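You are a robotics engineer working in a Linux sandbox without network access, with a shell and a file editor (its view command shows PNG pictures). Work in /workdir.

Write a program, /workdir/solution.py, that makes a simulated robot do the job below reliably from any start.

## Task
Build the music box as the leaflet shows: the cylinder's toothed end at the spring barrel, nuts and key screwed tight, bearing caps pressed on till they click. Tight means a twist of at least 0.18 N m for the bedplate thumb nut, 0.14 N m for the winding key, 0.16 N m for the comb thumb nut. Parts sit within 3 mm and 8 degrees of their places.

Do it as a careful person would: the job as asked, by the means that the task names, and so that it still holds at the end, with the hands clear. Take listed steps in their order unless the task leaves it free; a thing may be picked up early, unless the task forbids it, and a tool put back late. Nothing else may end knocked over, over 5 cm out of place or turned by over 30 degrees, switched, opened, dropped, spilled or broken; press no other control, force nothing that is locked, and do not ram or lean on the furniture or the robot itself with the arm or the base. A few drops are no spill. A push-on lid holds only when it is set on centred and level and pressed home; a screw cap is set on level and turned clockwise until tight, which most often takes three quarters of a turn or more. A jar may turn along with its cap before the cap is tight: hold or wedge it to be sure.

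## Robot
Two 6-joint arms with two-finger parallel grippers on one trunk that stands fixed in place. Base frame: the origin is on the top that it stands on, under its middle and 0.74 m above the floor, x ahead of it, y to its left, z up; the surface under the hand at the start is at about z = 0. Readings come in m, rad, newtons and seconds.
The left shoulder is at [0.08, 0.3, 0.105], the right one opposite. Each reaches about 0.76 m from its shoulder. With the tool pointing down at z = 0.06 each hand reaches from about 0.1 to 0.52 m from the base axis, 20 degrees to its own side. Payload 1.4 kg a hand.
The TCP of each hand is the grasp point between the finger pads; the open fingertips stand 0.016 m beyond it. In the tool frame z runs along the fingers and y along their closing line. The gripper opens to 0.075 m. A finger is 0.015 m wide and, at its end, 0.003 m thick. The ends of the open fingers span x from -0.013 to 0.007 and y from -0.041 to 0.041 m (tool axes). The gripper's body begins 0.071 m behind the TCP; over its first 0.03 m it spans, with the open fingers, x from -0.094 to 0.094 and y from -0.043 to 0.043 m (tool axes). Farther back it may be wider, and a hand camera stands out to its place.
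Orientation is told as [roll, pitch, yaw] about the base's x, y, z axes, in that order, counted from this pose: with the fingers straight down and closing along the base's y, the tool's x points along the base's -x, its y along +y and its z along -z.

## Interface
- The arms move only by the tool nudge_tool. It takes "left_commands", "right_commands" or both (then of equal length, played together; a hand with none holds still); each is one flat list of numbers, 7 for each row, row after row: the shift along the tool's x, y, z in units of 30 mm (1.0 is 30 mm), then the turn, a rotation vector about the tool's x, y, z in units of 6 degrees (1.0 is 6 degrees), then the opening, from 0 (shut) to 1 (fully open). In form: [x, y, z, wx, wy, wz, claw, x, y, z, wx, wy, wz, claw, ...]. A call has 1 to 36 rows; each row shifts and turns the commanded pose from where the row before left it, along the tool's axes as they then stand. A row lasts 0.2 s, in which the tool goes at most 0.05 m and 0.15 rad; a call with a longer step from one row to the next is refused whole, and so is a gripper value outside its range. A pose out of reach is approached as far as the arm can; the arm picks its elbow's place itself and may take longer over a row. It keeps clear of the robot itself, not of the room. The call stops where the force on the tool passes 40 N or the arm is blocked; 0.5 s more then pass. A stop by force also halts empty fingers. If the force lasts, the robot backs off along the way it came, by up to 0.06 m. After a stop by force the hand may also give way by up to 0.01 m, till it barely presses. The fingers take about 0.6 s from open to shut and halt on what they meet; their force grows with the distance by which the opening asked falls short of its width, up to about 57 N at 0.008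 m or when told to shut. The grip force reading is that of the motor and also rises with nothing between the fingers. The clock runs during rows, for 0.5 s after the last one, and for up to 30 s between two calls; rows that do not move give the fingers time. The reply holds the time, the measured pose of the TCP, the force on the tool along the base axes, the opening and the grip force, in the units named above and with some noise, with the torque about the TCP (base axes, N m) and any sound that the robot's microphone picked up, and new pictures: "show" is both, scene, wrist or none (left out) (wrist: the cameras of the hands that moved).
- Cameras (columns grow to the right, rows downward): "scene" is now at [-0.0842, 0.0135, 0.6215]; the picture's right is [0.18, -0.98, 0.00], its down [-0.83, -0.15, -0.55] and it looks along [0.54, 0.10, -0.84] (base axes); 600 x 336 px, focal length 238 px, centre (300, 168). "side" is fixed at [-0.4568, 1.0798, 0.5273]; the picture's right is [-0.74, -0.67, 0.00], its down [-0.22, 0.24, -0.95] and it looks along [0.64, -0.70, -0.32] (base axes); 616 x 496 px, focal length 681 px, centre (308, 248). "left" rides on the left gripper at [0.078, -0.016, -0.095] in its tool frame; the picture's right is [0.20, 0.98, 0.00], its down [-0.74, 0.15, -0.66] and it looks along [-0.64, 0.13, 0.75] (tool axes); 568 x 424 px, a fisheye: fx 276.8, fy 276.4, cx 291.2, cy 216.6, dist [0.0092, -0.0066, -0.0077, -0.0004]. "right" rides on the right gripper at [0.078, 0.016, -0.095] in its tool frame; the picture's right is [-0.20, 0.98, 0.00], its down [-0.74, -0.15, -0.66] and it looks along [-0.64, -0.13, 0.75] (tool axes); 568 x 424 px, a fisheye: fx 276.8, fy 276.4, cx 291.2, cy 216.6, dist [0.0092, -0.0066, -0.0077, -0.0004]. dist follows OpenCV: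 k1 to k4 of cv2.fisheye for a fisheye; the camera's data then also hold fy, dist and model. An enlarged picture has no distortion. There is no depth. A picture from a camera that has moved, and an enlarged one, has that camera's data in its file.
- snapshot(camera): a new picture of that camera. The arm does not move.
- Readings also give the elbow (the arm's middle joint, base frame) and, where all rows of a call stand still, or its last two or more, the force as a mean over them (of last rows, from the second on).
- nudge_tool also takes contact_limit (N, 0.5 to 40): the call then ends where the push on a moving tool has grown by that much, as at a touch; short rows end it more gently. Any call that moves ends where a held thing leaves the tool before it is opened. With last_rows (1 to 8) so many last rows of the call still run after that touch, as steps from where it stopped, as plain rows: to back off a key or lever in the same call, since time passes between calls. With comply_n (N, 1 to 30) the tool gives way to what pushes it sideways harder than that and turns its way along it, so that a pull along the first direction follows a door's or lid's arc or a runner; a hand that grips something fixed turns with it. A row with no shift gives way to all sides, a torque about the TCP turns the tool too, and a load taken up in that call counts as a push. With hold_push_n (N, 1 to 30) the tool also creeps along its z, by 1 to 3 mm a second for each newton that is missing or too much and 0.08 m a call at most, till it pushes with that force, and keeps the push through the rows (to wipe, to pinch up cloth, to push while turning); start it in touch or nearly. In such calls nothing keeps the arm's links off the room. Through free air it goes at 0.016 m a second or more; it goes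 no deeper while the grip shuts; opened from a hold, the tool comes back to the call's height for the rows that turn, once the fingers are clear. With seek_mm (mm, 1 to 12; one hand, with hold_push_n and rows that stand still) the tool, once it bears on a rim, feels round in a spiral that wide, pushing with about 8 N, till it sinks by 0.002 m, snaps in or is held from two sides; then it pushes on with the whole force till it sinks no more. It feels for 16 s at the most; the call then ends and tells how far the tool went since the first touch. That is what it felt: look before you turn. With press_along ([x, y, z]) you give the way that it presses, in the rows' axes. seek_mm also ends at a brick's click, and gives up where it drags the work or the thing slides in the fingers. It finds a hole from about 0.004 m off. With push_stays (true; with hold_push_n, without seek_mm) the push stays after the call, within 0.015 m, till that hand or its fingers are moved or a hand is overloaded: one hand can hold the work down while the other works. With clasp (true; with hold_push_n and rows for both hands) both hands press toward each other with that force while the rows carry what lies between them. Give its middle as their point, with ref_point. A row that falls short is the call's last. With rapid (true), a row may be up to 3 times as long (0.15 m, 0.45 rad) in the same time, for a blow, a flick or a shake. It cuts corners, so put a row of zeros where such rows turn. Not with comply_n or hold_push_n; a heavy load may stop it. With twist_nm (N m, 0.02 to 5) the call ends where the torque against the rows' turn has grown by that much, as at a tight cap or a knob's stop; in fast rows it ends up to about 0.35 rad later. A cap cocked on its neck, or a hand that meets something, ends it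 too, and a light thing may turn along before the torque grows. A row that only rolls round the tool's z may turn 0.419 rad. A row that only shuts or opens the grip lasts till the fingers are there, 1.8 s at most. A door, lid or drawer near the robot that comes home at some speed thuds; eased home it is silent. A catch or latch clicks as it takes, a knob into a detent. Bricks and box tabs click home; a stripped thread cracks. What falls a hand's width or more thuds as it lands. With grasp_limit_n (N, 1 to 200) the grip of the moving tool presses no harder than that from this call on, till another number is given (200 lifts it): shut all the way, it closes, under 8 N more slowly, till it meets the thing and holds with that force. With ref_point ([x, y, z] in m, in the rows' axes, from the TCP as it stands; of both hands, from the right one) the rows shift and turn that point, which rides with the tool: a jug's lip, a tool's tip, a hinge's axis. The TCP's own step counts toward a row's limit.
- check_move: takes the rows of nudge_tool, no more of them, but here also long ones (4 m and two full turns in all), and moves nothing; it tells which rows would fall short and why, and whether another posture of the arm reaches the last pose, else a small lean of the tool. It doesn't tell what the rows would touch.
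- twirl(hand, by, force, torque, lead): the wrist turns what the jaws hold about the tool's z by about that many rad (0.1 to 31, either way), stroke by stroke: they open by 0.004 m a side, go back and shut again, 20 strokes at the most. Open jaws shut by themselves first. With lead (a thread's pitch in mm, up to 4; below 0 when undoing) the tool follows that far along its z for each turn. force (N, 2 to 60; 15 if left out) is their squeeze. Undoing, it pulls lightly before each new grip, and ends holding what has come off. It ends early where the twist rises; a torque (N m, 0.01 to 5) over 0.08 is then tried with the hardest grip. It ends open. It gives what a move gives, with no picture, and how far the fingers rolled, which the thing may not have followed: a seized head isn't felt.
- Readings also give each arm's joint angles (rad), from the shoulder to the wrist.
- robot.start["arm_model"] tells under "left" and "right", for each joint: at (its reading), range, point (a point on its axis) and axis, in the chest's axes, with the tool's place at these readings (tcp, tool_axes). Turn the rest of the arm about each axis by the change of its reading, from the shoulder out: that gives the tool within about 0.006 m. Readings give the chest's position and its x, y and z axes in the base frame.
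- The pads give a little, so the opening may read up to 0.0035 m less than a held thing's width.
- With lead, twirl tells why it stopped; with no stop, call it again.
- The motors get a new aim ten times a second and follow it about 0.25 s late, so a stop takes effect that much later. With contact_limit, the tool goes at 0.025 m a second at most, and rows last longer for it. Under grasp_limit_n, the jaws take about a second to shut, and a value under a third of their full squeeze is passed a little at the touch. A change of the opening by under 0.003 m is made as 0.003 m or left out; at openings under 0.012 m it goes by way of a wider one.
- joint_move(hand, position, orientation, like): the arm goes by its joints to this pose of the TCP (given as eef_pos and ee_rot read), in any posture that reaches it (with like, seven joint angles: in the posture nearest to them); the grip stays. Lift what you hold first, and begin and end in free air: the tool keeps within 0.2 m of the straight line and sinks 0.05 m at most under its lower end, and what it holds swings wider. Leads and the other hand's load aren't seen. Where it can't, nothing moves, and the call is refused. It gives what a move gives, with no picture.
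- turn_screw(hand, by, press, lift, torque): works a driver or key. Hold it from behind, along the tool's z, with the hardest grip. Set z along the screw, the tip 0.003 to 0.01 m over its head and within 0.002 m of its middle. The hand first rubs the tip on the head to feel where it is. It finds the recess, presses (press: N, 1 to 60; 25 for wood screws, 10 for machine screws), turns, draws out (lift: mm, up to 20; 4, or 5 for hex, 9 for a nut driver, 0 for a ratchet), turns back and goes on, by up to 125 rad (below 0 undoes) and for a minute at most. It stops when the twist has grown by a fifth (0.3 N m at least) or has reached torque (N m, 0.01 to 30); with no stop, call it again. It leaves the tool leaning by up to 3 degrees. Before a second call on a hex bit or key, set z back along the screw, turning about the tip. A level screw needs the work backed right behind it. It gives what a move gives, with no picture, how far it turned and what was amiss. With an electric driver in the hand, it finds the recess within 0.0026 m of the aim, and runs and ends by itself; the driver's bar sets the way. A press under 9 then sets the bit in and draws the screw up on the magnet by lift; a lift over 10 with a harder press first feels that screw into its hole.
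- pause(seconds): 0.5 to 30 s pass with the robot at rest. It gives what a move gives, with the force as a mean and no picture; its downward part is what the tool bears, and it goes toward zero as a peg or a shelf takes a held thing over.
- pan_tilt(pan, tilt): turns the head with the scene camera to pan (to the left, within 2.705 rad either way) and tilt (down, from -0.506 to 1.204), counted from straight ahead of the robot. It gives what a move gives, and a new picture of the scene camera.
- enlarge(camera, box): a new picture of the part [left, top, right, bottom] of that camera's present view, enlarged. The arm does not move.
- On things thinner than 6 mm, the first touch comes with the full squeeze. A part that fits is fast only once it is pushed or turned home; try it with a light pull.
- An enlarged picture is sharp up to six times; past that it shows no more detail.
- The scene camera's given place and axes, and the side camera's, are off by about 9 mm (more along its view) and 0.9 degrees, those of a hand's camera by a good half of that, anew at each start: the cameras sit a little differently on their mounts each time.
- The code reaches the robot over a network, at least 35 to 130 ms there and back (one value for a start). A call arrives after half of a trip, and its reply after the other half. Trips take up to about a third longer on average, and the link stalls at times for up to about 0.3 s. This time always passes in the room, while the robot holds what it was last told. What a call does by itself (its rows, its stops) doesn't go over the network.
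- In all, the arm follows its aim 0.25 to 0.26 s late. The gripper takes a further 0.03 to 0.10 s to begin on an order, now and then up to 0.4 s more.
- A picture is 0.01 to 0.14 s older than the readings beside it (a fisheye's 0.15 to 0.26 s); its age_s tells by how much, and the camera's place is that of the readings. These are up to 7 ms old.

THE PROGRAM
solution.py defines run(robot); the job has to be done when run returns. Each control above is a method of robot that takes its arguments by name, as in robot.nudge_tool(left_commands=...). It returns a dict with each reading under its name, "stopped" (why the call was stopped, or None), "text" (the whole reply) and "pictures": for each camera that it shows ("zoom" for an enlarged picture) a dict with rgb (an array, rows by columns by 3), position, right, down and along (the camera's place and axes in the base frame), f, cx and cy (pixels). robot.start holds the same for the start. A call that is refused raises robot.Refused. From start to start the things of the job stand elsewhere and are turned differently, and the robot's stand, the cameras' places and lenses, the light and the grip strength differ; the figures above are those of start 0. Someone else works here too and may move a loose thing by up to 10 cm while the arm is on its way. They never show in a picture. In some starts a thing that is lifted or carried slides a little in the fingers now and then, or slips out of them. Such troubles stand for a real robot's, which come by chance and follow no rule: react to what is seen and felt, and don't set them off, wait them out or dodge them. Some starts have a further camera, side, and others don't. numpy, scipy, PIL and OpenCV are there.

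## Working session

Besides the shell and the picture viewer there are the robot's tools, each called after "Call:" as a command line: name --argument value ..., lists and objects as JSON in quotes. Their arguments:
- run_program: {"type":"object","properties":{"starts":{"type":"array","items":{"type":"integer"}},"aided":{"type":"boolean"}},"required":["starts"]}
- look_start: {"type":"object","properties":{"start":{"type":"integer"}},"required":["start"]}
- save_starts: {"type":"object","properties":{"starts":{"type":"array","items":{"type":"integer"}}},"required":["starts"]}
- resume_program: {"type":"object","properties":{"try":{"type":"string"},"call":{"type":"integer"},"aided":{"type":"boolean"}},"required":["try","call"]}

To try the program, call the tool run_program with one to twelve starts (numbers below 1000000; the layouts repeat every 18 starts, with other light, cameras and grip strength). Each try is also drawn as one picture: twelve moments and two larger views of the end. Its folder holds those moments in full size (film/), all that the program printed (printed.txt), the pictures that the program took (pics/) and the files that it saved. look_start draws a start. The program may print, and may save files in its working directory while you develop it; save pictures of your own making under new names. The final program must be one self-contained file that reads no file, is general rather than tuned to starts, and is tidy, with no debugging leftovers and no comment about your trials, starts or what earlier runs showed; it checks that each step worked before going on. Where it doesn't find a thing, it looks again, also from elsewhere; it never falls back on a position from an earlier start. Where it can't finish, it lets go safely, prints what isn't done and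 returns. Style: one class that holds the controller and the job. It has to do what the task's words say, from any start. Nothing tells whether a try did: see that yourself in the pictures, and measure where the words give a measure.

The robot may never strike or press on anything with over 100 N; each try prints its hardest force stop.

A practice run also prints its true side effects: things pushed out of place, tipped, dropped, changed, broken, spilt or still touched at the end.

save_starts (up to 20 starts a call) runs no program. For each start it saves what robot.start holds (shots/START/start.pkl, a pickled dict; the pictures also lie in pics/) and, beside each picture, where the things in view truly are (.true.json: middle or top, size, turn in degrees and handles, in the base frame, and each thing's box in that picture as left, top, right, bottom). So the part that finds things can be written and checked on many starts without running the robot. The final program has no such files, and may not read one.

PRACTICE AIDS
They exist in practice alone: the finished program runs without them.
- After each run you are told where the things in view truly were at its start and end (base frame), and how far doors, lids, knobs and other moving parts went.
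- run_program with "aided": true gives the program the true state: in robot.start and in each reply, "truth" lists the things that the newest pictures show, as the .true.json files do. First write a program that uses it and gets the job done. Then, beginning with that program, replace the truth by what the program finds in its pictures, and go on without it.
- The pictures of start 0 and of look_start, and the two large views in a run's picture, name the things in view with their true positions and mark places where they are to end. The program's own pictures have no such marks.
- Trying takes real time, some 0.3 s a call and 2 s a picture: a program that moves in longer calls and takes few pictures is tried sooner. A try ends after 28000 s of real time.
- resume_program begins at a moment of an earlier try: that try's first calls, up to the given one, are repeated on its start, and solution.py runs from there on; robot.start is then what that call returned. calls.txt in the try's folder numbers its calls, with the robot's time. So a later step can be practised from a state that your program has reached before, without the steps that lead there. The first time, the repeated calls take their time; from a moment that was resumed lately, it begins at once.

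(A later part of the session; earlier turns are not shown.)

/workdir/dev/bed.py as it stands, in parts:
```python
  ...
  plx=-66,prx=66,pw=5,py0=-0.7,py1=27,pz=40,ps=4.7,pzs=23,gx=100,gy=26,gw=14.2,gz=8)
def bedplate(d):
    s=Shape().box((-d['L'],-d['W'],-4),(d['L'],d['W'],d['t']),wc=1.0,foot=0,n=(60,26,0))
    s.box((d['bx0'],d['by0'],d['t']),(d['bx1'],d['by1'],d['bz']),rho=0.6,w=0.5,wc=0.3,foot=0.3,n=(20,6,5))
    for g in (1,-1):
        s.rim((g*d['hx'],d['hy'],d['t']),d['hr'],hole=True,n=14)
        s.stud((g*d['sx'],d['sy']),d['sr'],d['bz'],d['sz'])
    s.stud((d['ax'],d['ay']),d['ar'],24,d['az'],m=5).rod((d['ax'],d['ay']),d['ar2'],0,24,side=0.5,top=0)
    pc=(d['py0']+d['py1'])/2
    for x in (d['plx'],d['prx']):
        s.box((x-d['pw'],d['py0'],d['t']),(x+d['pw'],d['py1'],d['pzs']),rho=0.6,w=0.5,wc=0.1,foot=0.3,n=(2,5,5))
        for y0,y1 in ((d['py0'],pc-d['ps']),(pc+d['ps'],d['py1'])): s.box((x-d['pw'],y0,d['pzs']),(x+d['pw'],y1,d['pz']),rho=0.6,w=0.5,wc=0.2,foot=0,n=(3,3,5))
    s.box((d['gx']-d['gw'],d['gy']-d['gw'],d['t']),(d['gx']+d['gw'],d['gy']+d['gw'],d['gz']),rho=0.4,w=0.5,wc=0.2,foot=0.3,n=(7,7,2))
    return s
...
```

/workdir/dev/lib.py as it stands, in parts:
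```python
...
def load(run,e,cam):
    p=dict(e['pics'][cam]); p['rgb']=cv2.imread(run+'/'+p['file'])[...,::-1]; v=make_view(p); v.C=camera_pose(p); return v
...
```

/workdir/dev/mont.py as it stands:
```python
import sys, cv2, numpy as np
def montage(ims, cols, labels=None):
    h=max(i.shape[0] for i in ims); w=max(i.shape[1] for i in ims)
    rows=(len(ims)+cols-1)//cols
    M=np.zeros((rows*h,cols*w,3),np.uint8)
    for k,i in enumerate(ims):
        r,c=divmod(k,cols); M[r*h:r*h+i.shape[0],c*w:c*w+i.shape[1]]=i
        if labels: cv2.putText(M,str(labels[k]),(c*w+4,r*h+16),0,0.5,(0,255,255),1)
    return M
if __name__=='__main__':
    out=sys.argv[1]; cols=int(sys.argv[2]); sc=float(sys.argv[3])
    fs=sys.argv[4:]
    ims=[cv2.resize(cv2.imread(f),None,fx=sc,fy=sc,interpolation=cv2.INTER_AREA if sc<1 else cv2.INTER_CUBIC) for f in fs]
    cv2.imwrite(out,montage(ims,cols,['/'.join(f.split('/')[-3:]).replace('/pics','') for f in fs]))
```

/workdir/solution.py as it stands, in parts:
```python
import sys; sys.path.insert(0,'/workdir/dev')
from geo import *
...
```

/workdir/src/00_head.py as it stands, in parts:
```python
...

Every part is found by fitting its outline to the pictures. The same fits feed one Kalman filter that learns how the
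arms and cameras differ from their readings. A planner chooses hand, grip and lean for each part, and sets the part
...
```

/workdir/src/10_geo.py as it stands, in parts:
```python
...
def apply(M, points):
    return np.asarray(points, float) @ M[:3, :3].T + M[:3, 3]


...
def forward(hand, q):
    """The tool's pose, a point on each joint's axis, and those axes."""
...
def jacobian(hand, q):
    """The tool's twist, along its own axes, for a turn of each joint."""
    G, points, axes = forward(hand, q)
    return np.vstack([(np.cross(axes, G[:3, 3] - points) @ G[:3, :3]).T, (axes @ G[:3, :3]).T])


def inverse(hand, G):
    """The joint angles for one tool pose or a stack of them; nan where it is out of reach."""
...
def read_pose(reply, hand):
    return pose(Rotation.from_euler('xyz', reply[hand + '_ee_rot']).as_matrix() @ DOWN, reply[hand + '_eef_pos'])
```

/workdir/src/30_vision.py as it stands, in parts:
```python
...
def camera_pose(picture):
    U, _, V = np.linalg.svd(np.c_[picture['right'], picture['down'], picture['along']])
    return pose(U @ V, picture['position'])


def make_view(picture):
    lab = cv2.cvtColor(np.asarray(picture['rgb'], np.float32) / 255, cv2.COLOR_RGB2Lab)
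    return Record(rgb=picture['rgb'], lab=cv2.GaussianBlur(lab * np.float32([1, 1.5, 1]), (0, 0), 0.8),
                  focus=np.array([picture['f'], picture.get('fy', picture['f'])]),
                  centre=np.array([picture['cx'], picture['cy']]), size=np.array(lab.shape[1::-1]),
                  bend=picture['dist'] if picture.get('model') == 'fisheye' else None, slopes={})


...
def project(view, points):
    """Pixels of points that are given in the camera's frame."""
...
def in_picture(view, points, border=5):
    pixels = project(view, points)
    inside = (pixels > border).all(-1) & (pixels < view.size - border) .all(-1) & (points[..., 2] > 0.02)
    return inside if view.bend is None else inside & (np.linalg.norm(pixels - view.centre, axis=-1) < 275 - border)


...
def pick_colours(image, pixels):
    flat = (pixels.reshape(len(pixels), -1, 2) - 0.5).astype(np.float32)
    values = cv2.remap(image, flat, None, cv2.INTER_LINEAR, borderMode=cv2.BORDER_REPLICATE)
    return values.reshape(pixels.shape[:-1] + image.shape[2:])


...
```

```bash
cd /workdir
cat > dev/a9.py <<'E'
from lib import *
np.set_printoptions(precision=1)
def grav(h,q):
    M,P,A=forward(h,q)
    coms=[(1.4,(P[1]+P[2])/2),(1.0,(P[2]+P[3])/2),(0.45,P[3]*.5+P[4]*.5),(0.4,P[4]),(0.8,apply(M,[-0.04,0,-0.09]))]
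    tau=np.zeros(6)
    for (m,c),k in zip(coms,[1,2,3,4,5]):
        for j in range(k+1): tau[j]+=A[j]@np.cross(c-P[j],[0,0,-9.81*m])
    return tau
for run in ('runs/008_start10','runs/008_start1'):
  log=[e for e in pickle.load(open(run+'/log.pkl','rb')) if 'left_eef_pos' in e]
  for h in SIDE:
    R=[]
    for a,b in zip(log,log[1:]):
        if np.allclose(a['C'][h],b['C'][h]) or b['name']!='nudge_tool' or 'out of reach' in b['text']: continue
        G=read_pose(b,h); q=inverse(h,G); J=jacobian(h,q); w=np.r_[G[:3,:3].T@b.get(h+'_mean force',b[h+'_wrist_force']),G[:3,:3].T@b[h+'_torque']]
        R.append(np.c_[inverse(h,b['C'][h])-q,q-inverse(h,read_pose(a,h)),J.T@w,grav(h,q)])
    R=np.array(R); print(run,h,len(R))
    for j in range(6):
        d,dq,t,g=R[:,j].T; m=np.abs(dq)>0.03; s=np.sign(dq)
        A=np.c_[s,s*np.abs(g),g,np.ones(len(g))][m]*([1,0,0,1] if j==0 else 1); x=np.linalg.lstsq(A,d[m],rcond=None)[0]
        k=np.linalg.lstsq(np.c_[d,g,np.ones(len(g))],t,rcond=None)[0]
        print(' J%d hi %.1f(%.1f) lo %.1f(%.1f)'%(j+1,1e3*np.median(d[m&(s>0)]),1e3*d[m&(s>0)].std(),1e3*np.median(d[m&(s<0)]),1e3*d[m&(s<0)].std()),'fit',x*1e3,'res %.1f'%(1e3*(A@x-d[m]).std()),'| g %.1f..%.1f'%(g.min(),g.max()),'kp %.1f %.2f %.2f res %.2f'%(*k,(np.c_[d,g,np.ones(len(g))]@k-t).std()))
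print(log[5]['left_eef_pos'],log[5]['left_ee_rot'].__repr__(),log[5]['text'][:900])
E
python3 dev/a9.py
```

```text
runs/008_start10 left 68
 J1 hi 8.2(3.3) lo -7.8(2.6) fit [ 7.8  0.   0.  -0.1] res 3.0 | g 0.0..0.0 kp -24.4 0.00 -0.04 res 0.20
 J2 hi 15.9(4.3) lo -17.8(5.5) fit [ 2.   2.6 -0.8  0.7] res 3.0 | g 2.3..9.6 kp 10.2 0.17 -1.01 res 0.42
 J3 hi 13.5(2.8) lo -21.2(3.1) fit [ 8.7  1.6 -4.3 20.9] res 2.9 | g 5.3..6.0 kp -87.5 -0.52 2.86 res 0.41
 J4 hi 13.4(3.2) lo -14.8(3.9) fit [11.8  5.4 -2.   0.7] res 3.5 | g -0.0..0.7 kp 32.4 -1.29 0.43 res 0.76
 J5 hi 14.0(2.4) lo -16.3(3.6) fit [ 14.2  -1.1 -20.2  -1. ] res 2.5 | g -0.2..0.2 kp 1.6 -0.04 -0.04 res 0.13
 J6 hi 13.8(3.2) lo -15.3(2.3) fit [ 13.9 101.   15.9  -0.6] res 2.8 | g -0.0..0.0 kp -4.0 -4.85 0.00 res 0.14
runs/008_start10 right 33
 J1 hi 6.8(2.2) lo -4.6(2.0) fit [5.2 0.  0.  0.6] res 2.1 | g 0.0..0.0 kp -18.6 0.00 -0.03 res 0.24
 J2 hi 16.3(4.6) lo -15.4(4.8) fit [ 5.   2.  -0.9  1.9] res 3.3 | g 2.4..10.2 kp 27.4 0.04 0.08 res 0.37
 J3 hi 13.6(3.6) lo -21.2(4.9) fit [-11.3   4.7   7.1 -44.2] res 4.2 | g 5.4..6.1 kp -99.5 0.51 -3.13 res 0.58
 J4 hi 13.1(2.6) lo -14.1(3.7) fit [ 8.8  8.7 -4.7  2.8] res 2.7 | g 0.2..0.8 kp 24.9 -1.67 1.00 res 0.97
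 J5 hi 13.0(2.0) lo -14.8(3.6) fit [ 12.5   9.1 -11.7  -0.5] res 2.6 | g -0.2..0.2 kp 1.7 -0.09 -0.03 res 0.12
 J6 hi 15.8(2.7) lo -15.8(2.5) fit [15.4 68.  49.5 -0.2] res 2.6 | g -0.0..0.0 kp -5.8 -8.07 0.03 res 0.14
runs/008_start1 left 68
 J1 hi 4.4(2.5) lo -8.8(3.3) fit [ 6.6  0.   0.  -2.1] res 2.9 | g 0.0..0.0 kp -26.9 0.00 -0.04 res 0.23
 J2 hi 15.5(3.5) lo -22.4(5.9) fit [ 6.3  1.9 -1.2  3.3] res 3.4 | g 3.9..11.7 kp 17.9 0.09 -0.59 res 0.51
 J3 hi 18.1(2.8) lo -19.3(6.4) fit [-31.2   8.7  -8.8  50. ] res 4.4 | g 5.3..6.1 kp -90.9 -0.59 3.62 res 0.58
 J4 hi 11.7(4.8) lo -15.3(3.8) fit [ 9.2  9.2  1.2 -1.7] res 4.1 | g -0.0..0.8 kp 51.6 -0.30 0.34 res 0.94
 J5 hi 13.4(3.4) lo -12.8(2.8) fit [11.4 12.4 -8.8 -0.5] res 2.8 | g -0.2..0.2 kp 1.4 0.08 -0.02 res 0.10
 J6 hi 19.9(2.8) lo -13.5(2.2) fit [ 16.7 -92.7 -34.    3.4] res 2.6 | g -0.0..0.0 kp -7.7 -4.92 0.06 res 0.15
runs/008_start1 right 33
 J1 hi 5.4(1.7) lo -5.8(2.1) fit [ 5.4  0.   0.  -0.4] res 1.9 | g 0.0..0.0 kp -37.2 0.00 -0.02 res 0.25
 J2 hi 17.3(5.7) lo -11.7(5.5) fit [ 0.1  2.8 -0.3 -0.8] res 2.4 | g 1.6..10.9 kp 23.0 0.06 -0.22 res 0.40
 J3 hi 11.6(3.0) lo -20.3(3.5) fit [ -1.8   3.2   5.7 -37.8] res 3.1 | g 5.4..6.1 kp -93.2 -0.00 -0.16 res 0.40
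 J4 hi 14.3(2.1) lo -10.9(2.7) fit [ 9.3  7.  -5.5  4.8] res 2.0 | g 0.2..0.8 kp 37.8 -0.95 0.62 res 0.94
 J5 hi 14.7(2.7) lo -12.3(2.2) fit [ 13.5 -10.5 -18.5   1.2] res 2.0 | g -0.2..0.2 kp -0.7 -0.17 -0.01 res 0.11
 J6 hi 12.5(2.3) lo -8.9(3.0) fit [  10.7  -77.3 -142.4    1.2] res 2.5 | g -0.0..0.0 kp -7.4 -5.77 0.02 res 0.16
[0.4466, 0.1921, 0.1063] [0.52, -0.234, -1.105] clock: 9.9
left_eef_pos: [0.4466, 0.1921, 0.1063]
left_ee_rot: [0.52, -0.234, -1.105]
left_wrist_force: [-0.5, -0.5, 2.8]
left_mean force: [-0.32, -1.22, 2.69]
left_torque: [-0.04, 0.1, 0.02]
left_grip_width: 0.0751
left_finger_force: 0.1
left_joint angles: [0.45, 0.183, 0.0, 1.799, 0.66, 1.847, -0.661]
left_elbow: [0.121, 0.27, 0.365]
right_eef_pos: [0.3981, -0.2938, 0.1221]
right_ee_rot: [0.012, 0.017, -0.003]
right_wrist_force: [-0.5, 0.6, -0.5]
right_mean force: [-0.08, -0.17, -0.16]
right_torque: [0.0, -0.03, -0.04]
right_grip_width: 0.0751
right_finger_force: 0.1
right_joint angles: [0.009, 0.45, 0.0, 1.285, 1.422, 1.559, 0.014]
right_elbow: [0.195, -0.2988, 0.3429]
left joints allow a turn about the tool's z of: [1.396, -2.793]
chest position: [0.0, -0.0001, 0.105]
chest axes: [[1.0, 0.0, 0.0], [0.0, 1.0, 0.0], [0.0, 0.0, 1.0]]
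head pan, tilt: [-0.154, 1.031]
```

```bash
cd /workdir; python3 - <<'E'
import pickle,numpy as np,collections
for run in ('runs/008_start10','runs/009_start0','runs/010_start3'):
    log=pickle.load(open(run+'/log.pkl','rb')); D=collections.defaultdict(list); t=0
    for e in log[1:]:
        D[e['name'],len(e['pics'])].append((e['real'],e.get('clock',t)-t)); t=e.get('clock',t)
    print(run,{k:(len(v),*np.mean(v,0).round(2).tolist()) for k,v in D.items()})
e=[e for e in log if 'zoom' in e['pics']][0]; print({k:v for k,v in e.items() if k!='C'})
print(pickle.load(open('shots/0/start.pkl','rb')).keys())
E
python3 - <<'E'
import sys; sys.path.insert(0,'/workdir/dev')
from lib import *
for s in range(18):
    d=pickle.load(open(f'/workdir/shots/{s}/start.pkl','rb')); import json
    T={}
    for c in ('scene','side','left','right'):
        j=json.load(open(f'/workdir/shots/{s}/pics/000_{c}.true.json')); j=j if isinstance(j,list) else j.get('things',j)
        for t in j: T[t['name'],tuple(t['centre'])]=t
    o=[]
    for (n,c),t in T.items():
        r=min(np.hypot(c[0]-.06,c[1]-y) for y in (.3,-.3))
        if n=='bedplate': b=(c[:2],t['yaw'],round(float(r),2))
        elif r>0.52 or r<0.15: o.append('%s %.2f'%(n.replace('thumb ',''),r))
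    print(s,len(T),b,o,d['pictures']['scene']['position'])
E
```

```text
runs/008_start10 {('joint_move', 0): (2, 0.64, 0.8), ('nudge_tool', 1): (100, 2.87, 3.1), ('enlarge', 1): (33, 0.79, 0.0), ('nudge_tool', 0): (1, 1.75, 2.4)}
runs/009_start0 {('joint_move', 0): (2, 0.71, 0.8), ('nudge_tool', 0): (1, 1.55, 2.0), ('nudge_tool', 1): (5, 4.24, 5.12), ('enlarge', 1): (8, 0.71, 0.0), ('pan_tilt', 1): (1, 1.79, 1.5)}
runs/010_start3 {('joint_move', 0): (2, 0.66, 0.8), ('nudge_tool', 0): (2, 1.94, 2.45), ('nudge_tool', 2): (3, 3.97, 2.37), ('enlarge', 1): (6, 1.14, 0.0)}
{'stopped': None, '2.10 times; it has an f, cx and cy of its own': '', 'name': 'enlarge', 'tag': 'finger', 'kw': {'camera': 'left', 'box': [176, 130, 406, 360]}, 'n': 6, 'pics': {'zoom': {'position': array([0.229 , 0.3777, 0.2292]), 'right': array([-0.5763,  0.8171,  0.0154]), 'down': array([0.6696, 0.4613, 0.5822]), 'along': array([ 0.4686,  0.3458, -0.8129]), 'f': 581.1, 'cx': 284.4, 'cy': 206.6, 'age_s': 0.211, 'file': 'p0006_zoom.png'}}, 'real': 1.0128569602966309}
dict_keys(['stopped', 'text', 'clock', 'left_eef_pos', 'left_ee_rot', 'left_wrist_force', 'left_torque', 'left_grip_width', 'left_finger_force', 'left_joint angles', 'left_elbow', 'right_eef_pos', 'right_ee_rot', 'right_wrist_force', 'right_torque', 'right_grip_width', 'right_finger_force', 'right_joint angles', 'right_elbow', 'chest position', 'chest axes', 'head pan, tilt', 'pictures', 'arm_model'])
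0 16 ((0.457, 0.401), -86.0, 0.41) ['large bell 0.55', 'bearing cap 0.09'] [-0.08  0.01  0.62]
1 16 ((0.47, 0.185), -90.0, 0.43) ['pinned cylinder 0.55', 'comb nut 0.52'] [-0.09 -0.01  0.62]
2 16 ((0.466, 0.588), -89.0, 0.5) ['pinned cylinder 0.56', 'small bell 0.59'] [-0.09  0.04  0.63]
3 16 ((0.478, 0.664), 85.0, 0.55) ['large bell 0.12', 'middle bell 0.65'] [-0.09  0.04  0.63]
4 16 ((0.467, 0.581), -93.0, 0.49) ['pinned cylinder 0.63', 'winding key 0.15'] [-0.08  0.03  0.63]
5 16 ((0.456, 0.663), -85.0, 0.54) ['spring barrel 0.57'] [-0.08  0.04  0.63]
6 16 ((0.47, 0.535), -90.0, 0.47) ['pinned cylinder 0.60'] [-0.09  0.03  0.63]
7 16 ((0.602, 0.324), -177.0, 0.54) [] [-0.09  0.01  0.62]
8 16 ((0.383, 0.711), 93.0, 0.52) ['steel comb 0.55', 'governor 0.09'] [-0.09  0.04  0.63]
9 16 ((0.453, 0.291), -87.0, 0.39) ['pinned cylinder 0.57'] [-0.08 -0.    0.62]
10 16 ((0.42, 0.235), -90.0, 0.37) ['steel comb 0.55', 'small bell 0.12', 'bearing cap 0.13'] [-0.08  0.    0.62]
11 16 ((0.47, 0.485), -90.0, 0.45) ['governor fan 0.53', 'winding key 0.14'] [-0.07  0.01  0.63]
12 16 ((0.47, 0.585), -90.0, 0.5) [] [-0.09  0.03  0.62]
13 16 ((0.47, 0.385), -90.0, 0.42) ['middle bell 0.54'] [-0.08  0.01  0.62]
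14 16 ((0.57, 0.426), -151.0, 0.53) ['winding key 0.10'] [-0.08 -0.    0.63]
15 16 ((0.524, 0.659), 67.0, 0.59) [] [-0.09  0.02  0.62]
16 16 ((0.37, 0.535), -90.0, 0.39) ['governor 0.12', 'winding key 0.10'] [-0.09  0.02  0.62]
17 16 ((0.453, 0.679), -101.0, 0.55) [] [-0.09  0.03  0.62]
```

```bash
cd /workdir; cat > dev/a10.py <<'E'
from lib import *; import json, collections
S=collections.defaultdict(list); tabs=[]
for s in range(18):
    d=pickle.load(open(f'/workdir/shots/{s}/start.pkl','rb'))
    for c in ('scene','left','right'):
        p=d['pictures'][c]; im=np.log(cv2.GaussianBlur(p['rgb'].astype(np.float32),(0,0),0.7)+4); F=np.dstack([im[...,0]-im[...,1],im[...,2]-im[...,1],im[...,1]])
        v=make_view(p); C=camera_pose(p); g=np.stack(np.meshgrid(np.arange(.12,.55,.01),np.arange(-.4,.6,.01),[0]),-1).reshape(-1,3); Xc=apply(inv(C),g); px=project(v,Xc[in_picture(v,Xc)]).astype(int)
        f=F[px[:,1],px[:,0]]; f=f[np.argsort(f[:,0]+f[:,1]*0.3)[:len(f)*2//5]]; t=np.median(f,0); tabs.append((c,t))
        if c!='scene': continue
        j=json.load(open(f'/workdir/shots/{s}/pics/000_{c}.true.json')); j=j if isinstance(j,list) else j.get('things',j)
        for th in j:
            l,tp,r,b=th['box']; f=(F[int(tp):int(b)+1,int(l):int(r)+1]-t).reshape(-1,3)
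            if len(f)<9: continue
            k=np.argsort(-np.hypot(f[:,0],f[:,1]))[:max(3,len(f)//5)]; S[th['name']].append(np.median(f[k],0))
for c in ('scene','left','right'): a=np.array([t for k,t in tabs if k==c]); print(c,a.mean(0),a.std(0),a.min(0),a.max(0))
for k,v in S.items(): v=np.array(v); print('%-20s'%k,len(v),np.median(v,0),np.percentile(v,15,0),np.percentile(v,85,0))
E
python3 dev/a10.py; python3 dev/mont.py dev/m1.png 3 0.8 shots/{3,7,8,14,15,16}/pics/000_scene.png
```

```text
Traceback (most recent call last):
  File "/workdir/dev/a10.py", line 12, in <module>
    l,tp,r,b=th['box']; f=(F[int(tp):int(b)+1,int(l):int(r)+1]-t).reshape(-1,3)
             ~~^^^^^^^
KeyError: 'box'
```

View /workdir/dev/m1.png

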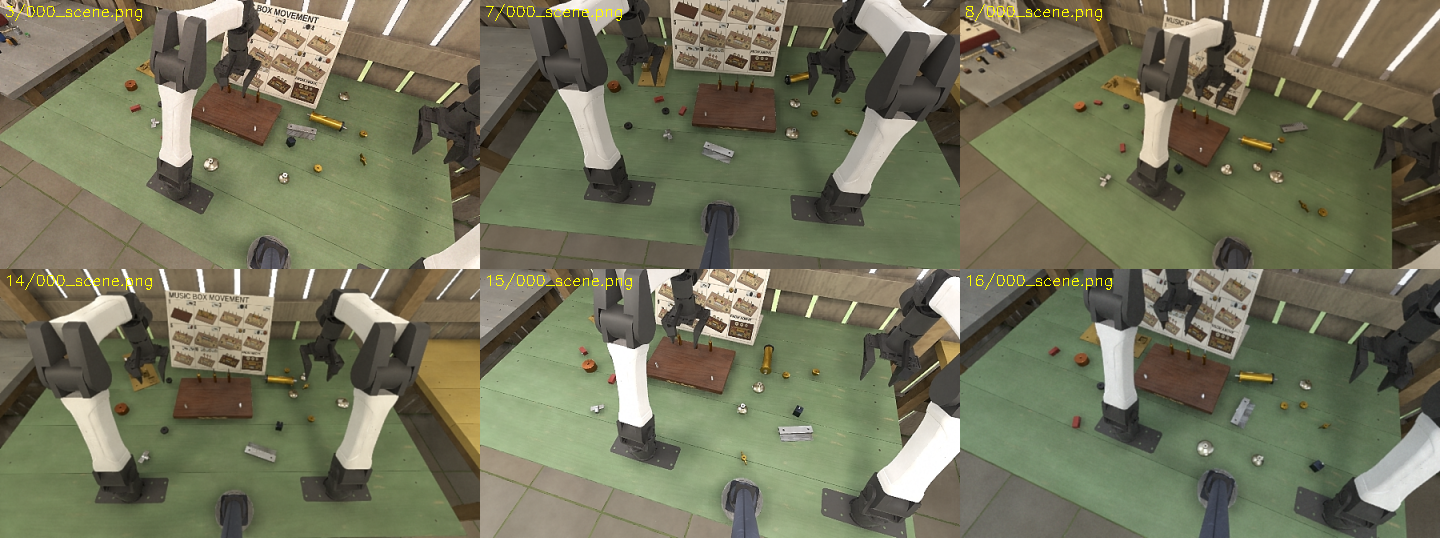

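```bash
cd /workdir; sed -i "s/            l,tp,r,b=th\['box'\];/            if 'box' not in th: continue\n            l,tp,r,b=th['box'];/" dev/a10.py; python3 dev/a10.py; cat > dev/a11.py <<'E'
from lib import *
ims=[]
for s in (7,14,15,10):
    d=pickle.load(open(f'/workdir/shots/{s}/start.pkl','rb')); p=d['pictures']['scene']; v=make_view(p); C=camera_pose(p)
    xs=np.arange(0.85,-0.15,-0.003); ys=np.arange(0.7,-0.6,-0.003); g=np.stack([*np.meshgrid(xs,ys,indexing='ij'),np.zeros((len(xs),len(ys)))],-1)
    im=pick_colours(np.ascontiguousarray(p['rgb'][...,::-1]),project(v,apply(inv(C),g)))
    for x in np.arange(-.1,.81,.1):
        for y in np.arange(-.5,.61,.1): cv2.circle(im,(int((0.7-y)/.003),int((0.85-x)/.003)),2 if abs(y)<1e-6 or abs(x)<1e-6 else 1,(0,255,255),-1)
    ims.append(im)
cv2.imwrite('dev/m1.png',montage(ims,4))
E
python3 dev/a11.py
```

```text
scene [-0.12 -0.34  4.78] [0.05 0.05 0.11] [-0.2  -0.42  4.62] [-0.01 -0.27  5.  ]
left [-0.12 -0.35  4.75] [0.03 0.04 0.11] [-0.19 -0.41  4.56] [-0.08 -0.28  4.98]
right [-0.12 -0.35  4.71] [0.04 0.04 0.17] [-0.19 -0.41  4.33] [-0.06 -0.28  4.98]
bedplate             18 [ 0.34 -0.27 -0.14] [ 0.32 -0.31 -0.27] [ 0.35 -0.21 -0.02]
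spring barrel        16 [ 0.66 -0.61 -0.93] [ 0.62 -0.68 -1.08] [ 0.68 -0.38 -0.68]
pinned cylinder      18 [ 0.37 -0.77 -0.28] [ 0.33 -0.87 -0.59] [ 0.4  -0.66 -0.  ]
steel comb           18 [0.15 0.29 0.06] [ 0.15  0.28 -0.06] [0.17 0.31 0.34]
governor             17 [ 0.06  0.36 -0.93] [ 0.04  0.26 -1.24] [ 0.08  0.44 -0.67]
governor fan         17 [ 0.28 -0.48 -0.41] [ 0.25 -0.72 -0.77] [ 0.29 -0.36  0.04]
large bell           17 [0.17 0.22 0.42] [0.16 0.2  0.3 ] [0.18 0.24 0.53]
middle bell          17 [0.18 0.22 0.43] [0.15 0.18 0.14] [0.19 0.25 0.53]
small bell           17 [0.16 0.23 0.43] [0.13 0.2  0.36] [0.18 0.26 0.48]
bedplate thumb nut   25 [ 0.15  0.26 -0.81] [ 0.13  0.17 -1.15] [ 0.17  0.29 -0.64]
winding key          14 [0.14 0.29 0.3 ] [0.13 0.28 0.19] [0.15 0.3  0.39]
comb thumb nut       35 [ 0.36 -0.66 -0.32] [ 0.33 -0.78 -0.6 ] [ 0.39 -0.59 -0.12]
bearing cap          26 [ 0.78  0.18 -0.56] [ 0.71  0.15 -0.74] [ 0.85  0.22 -0.38]
```

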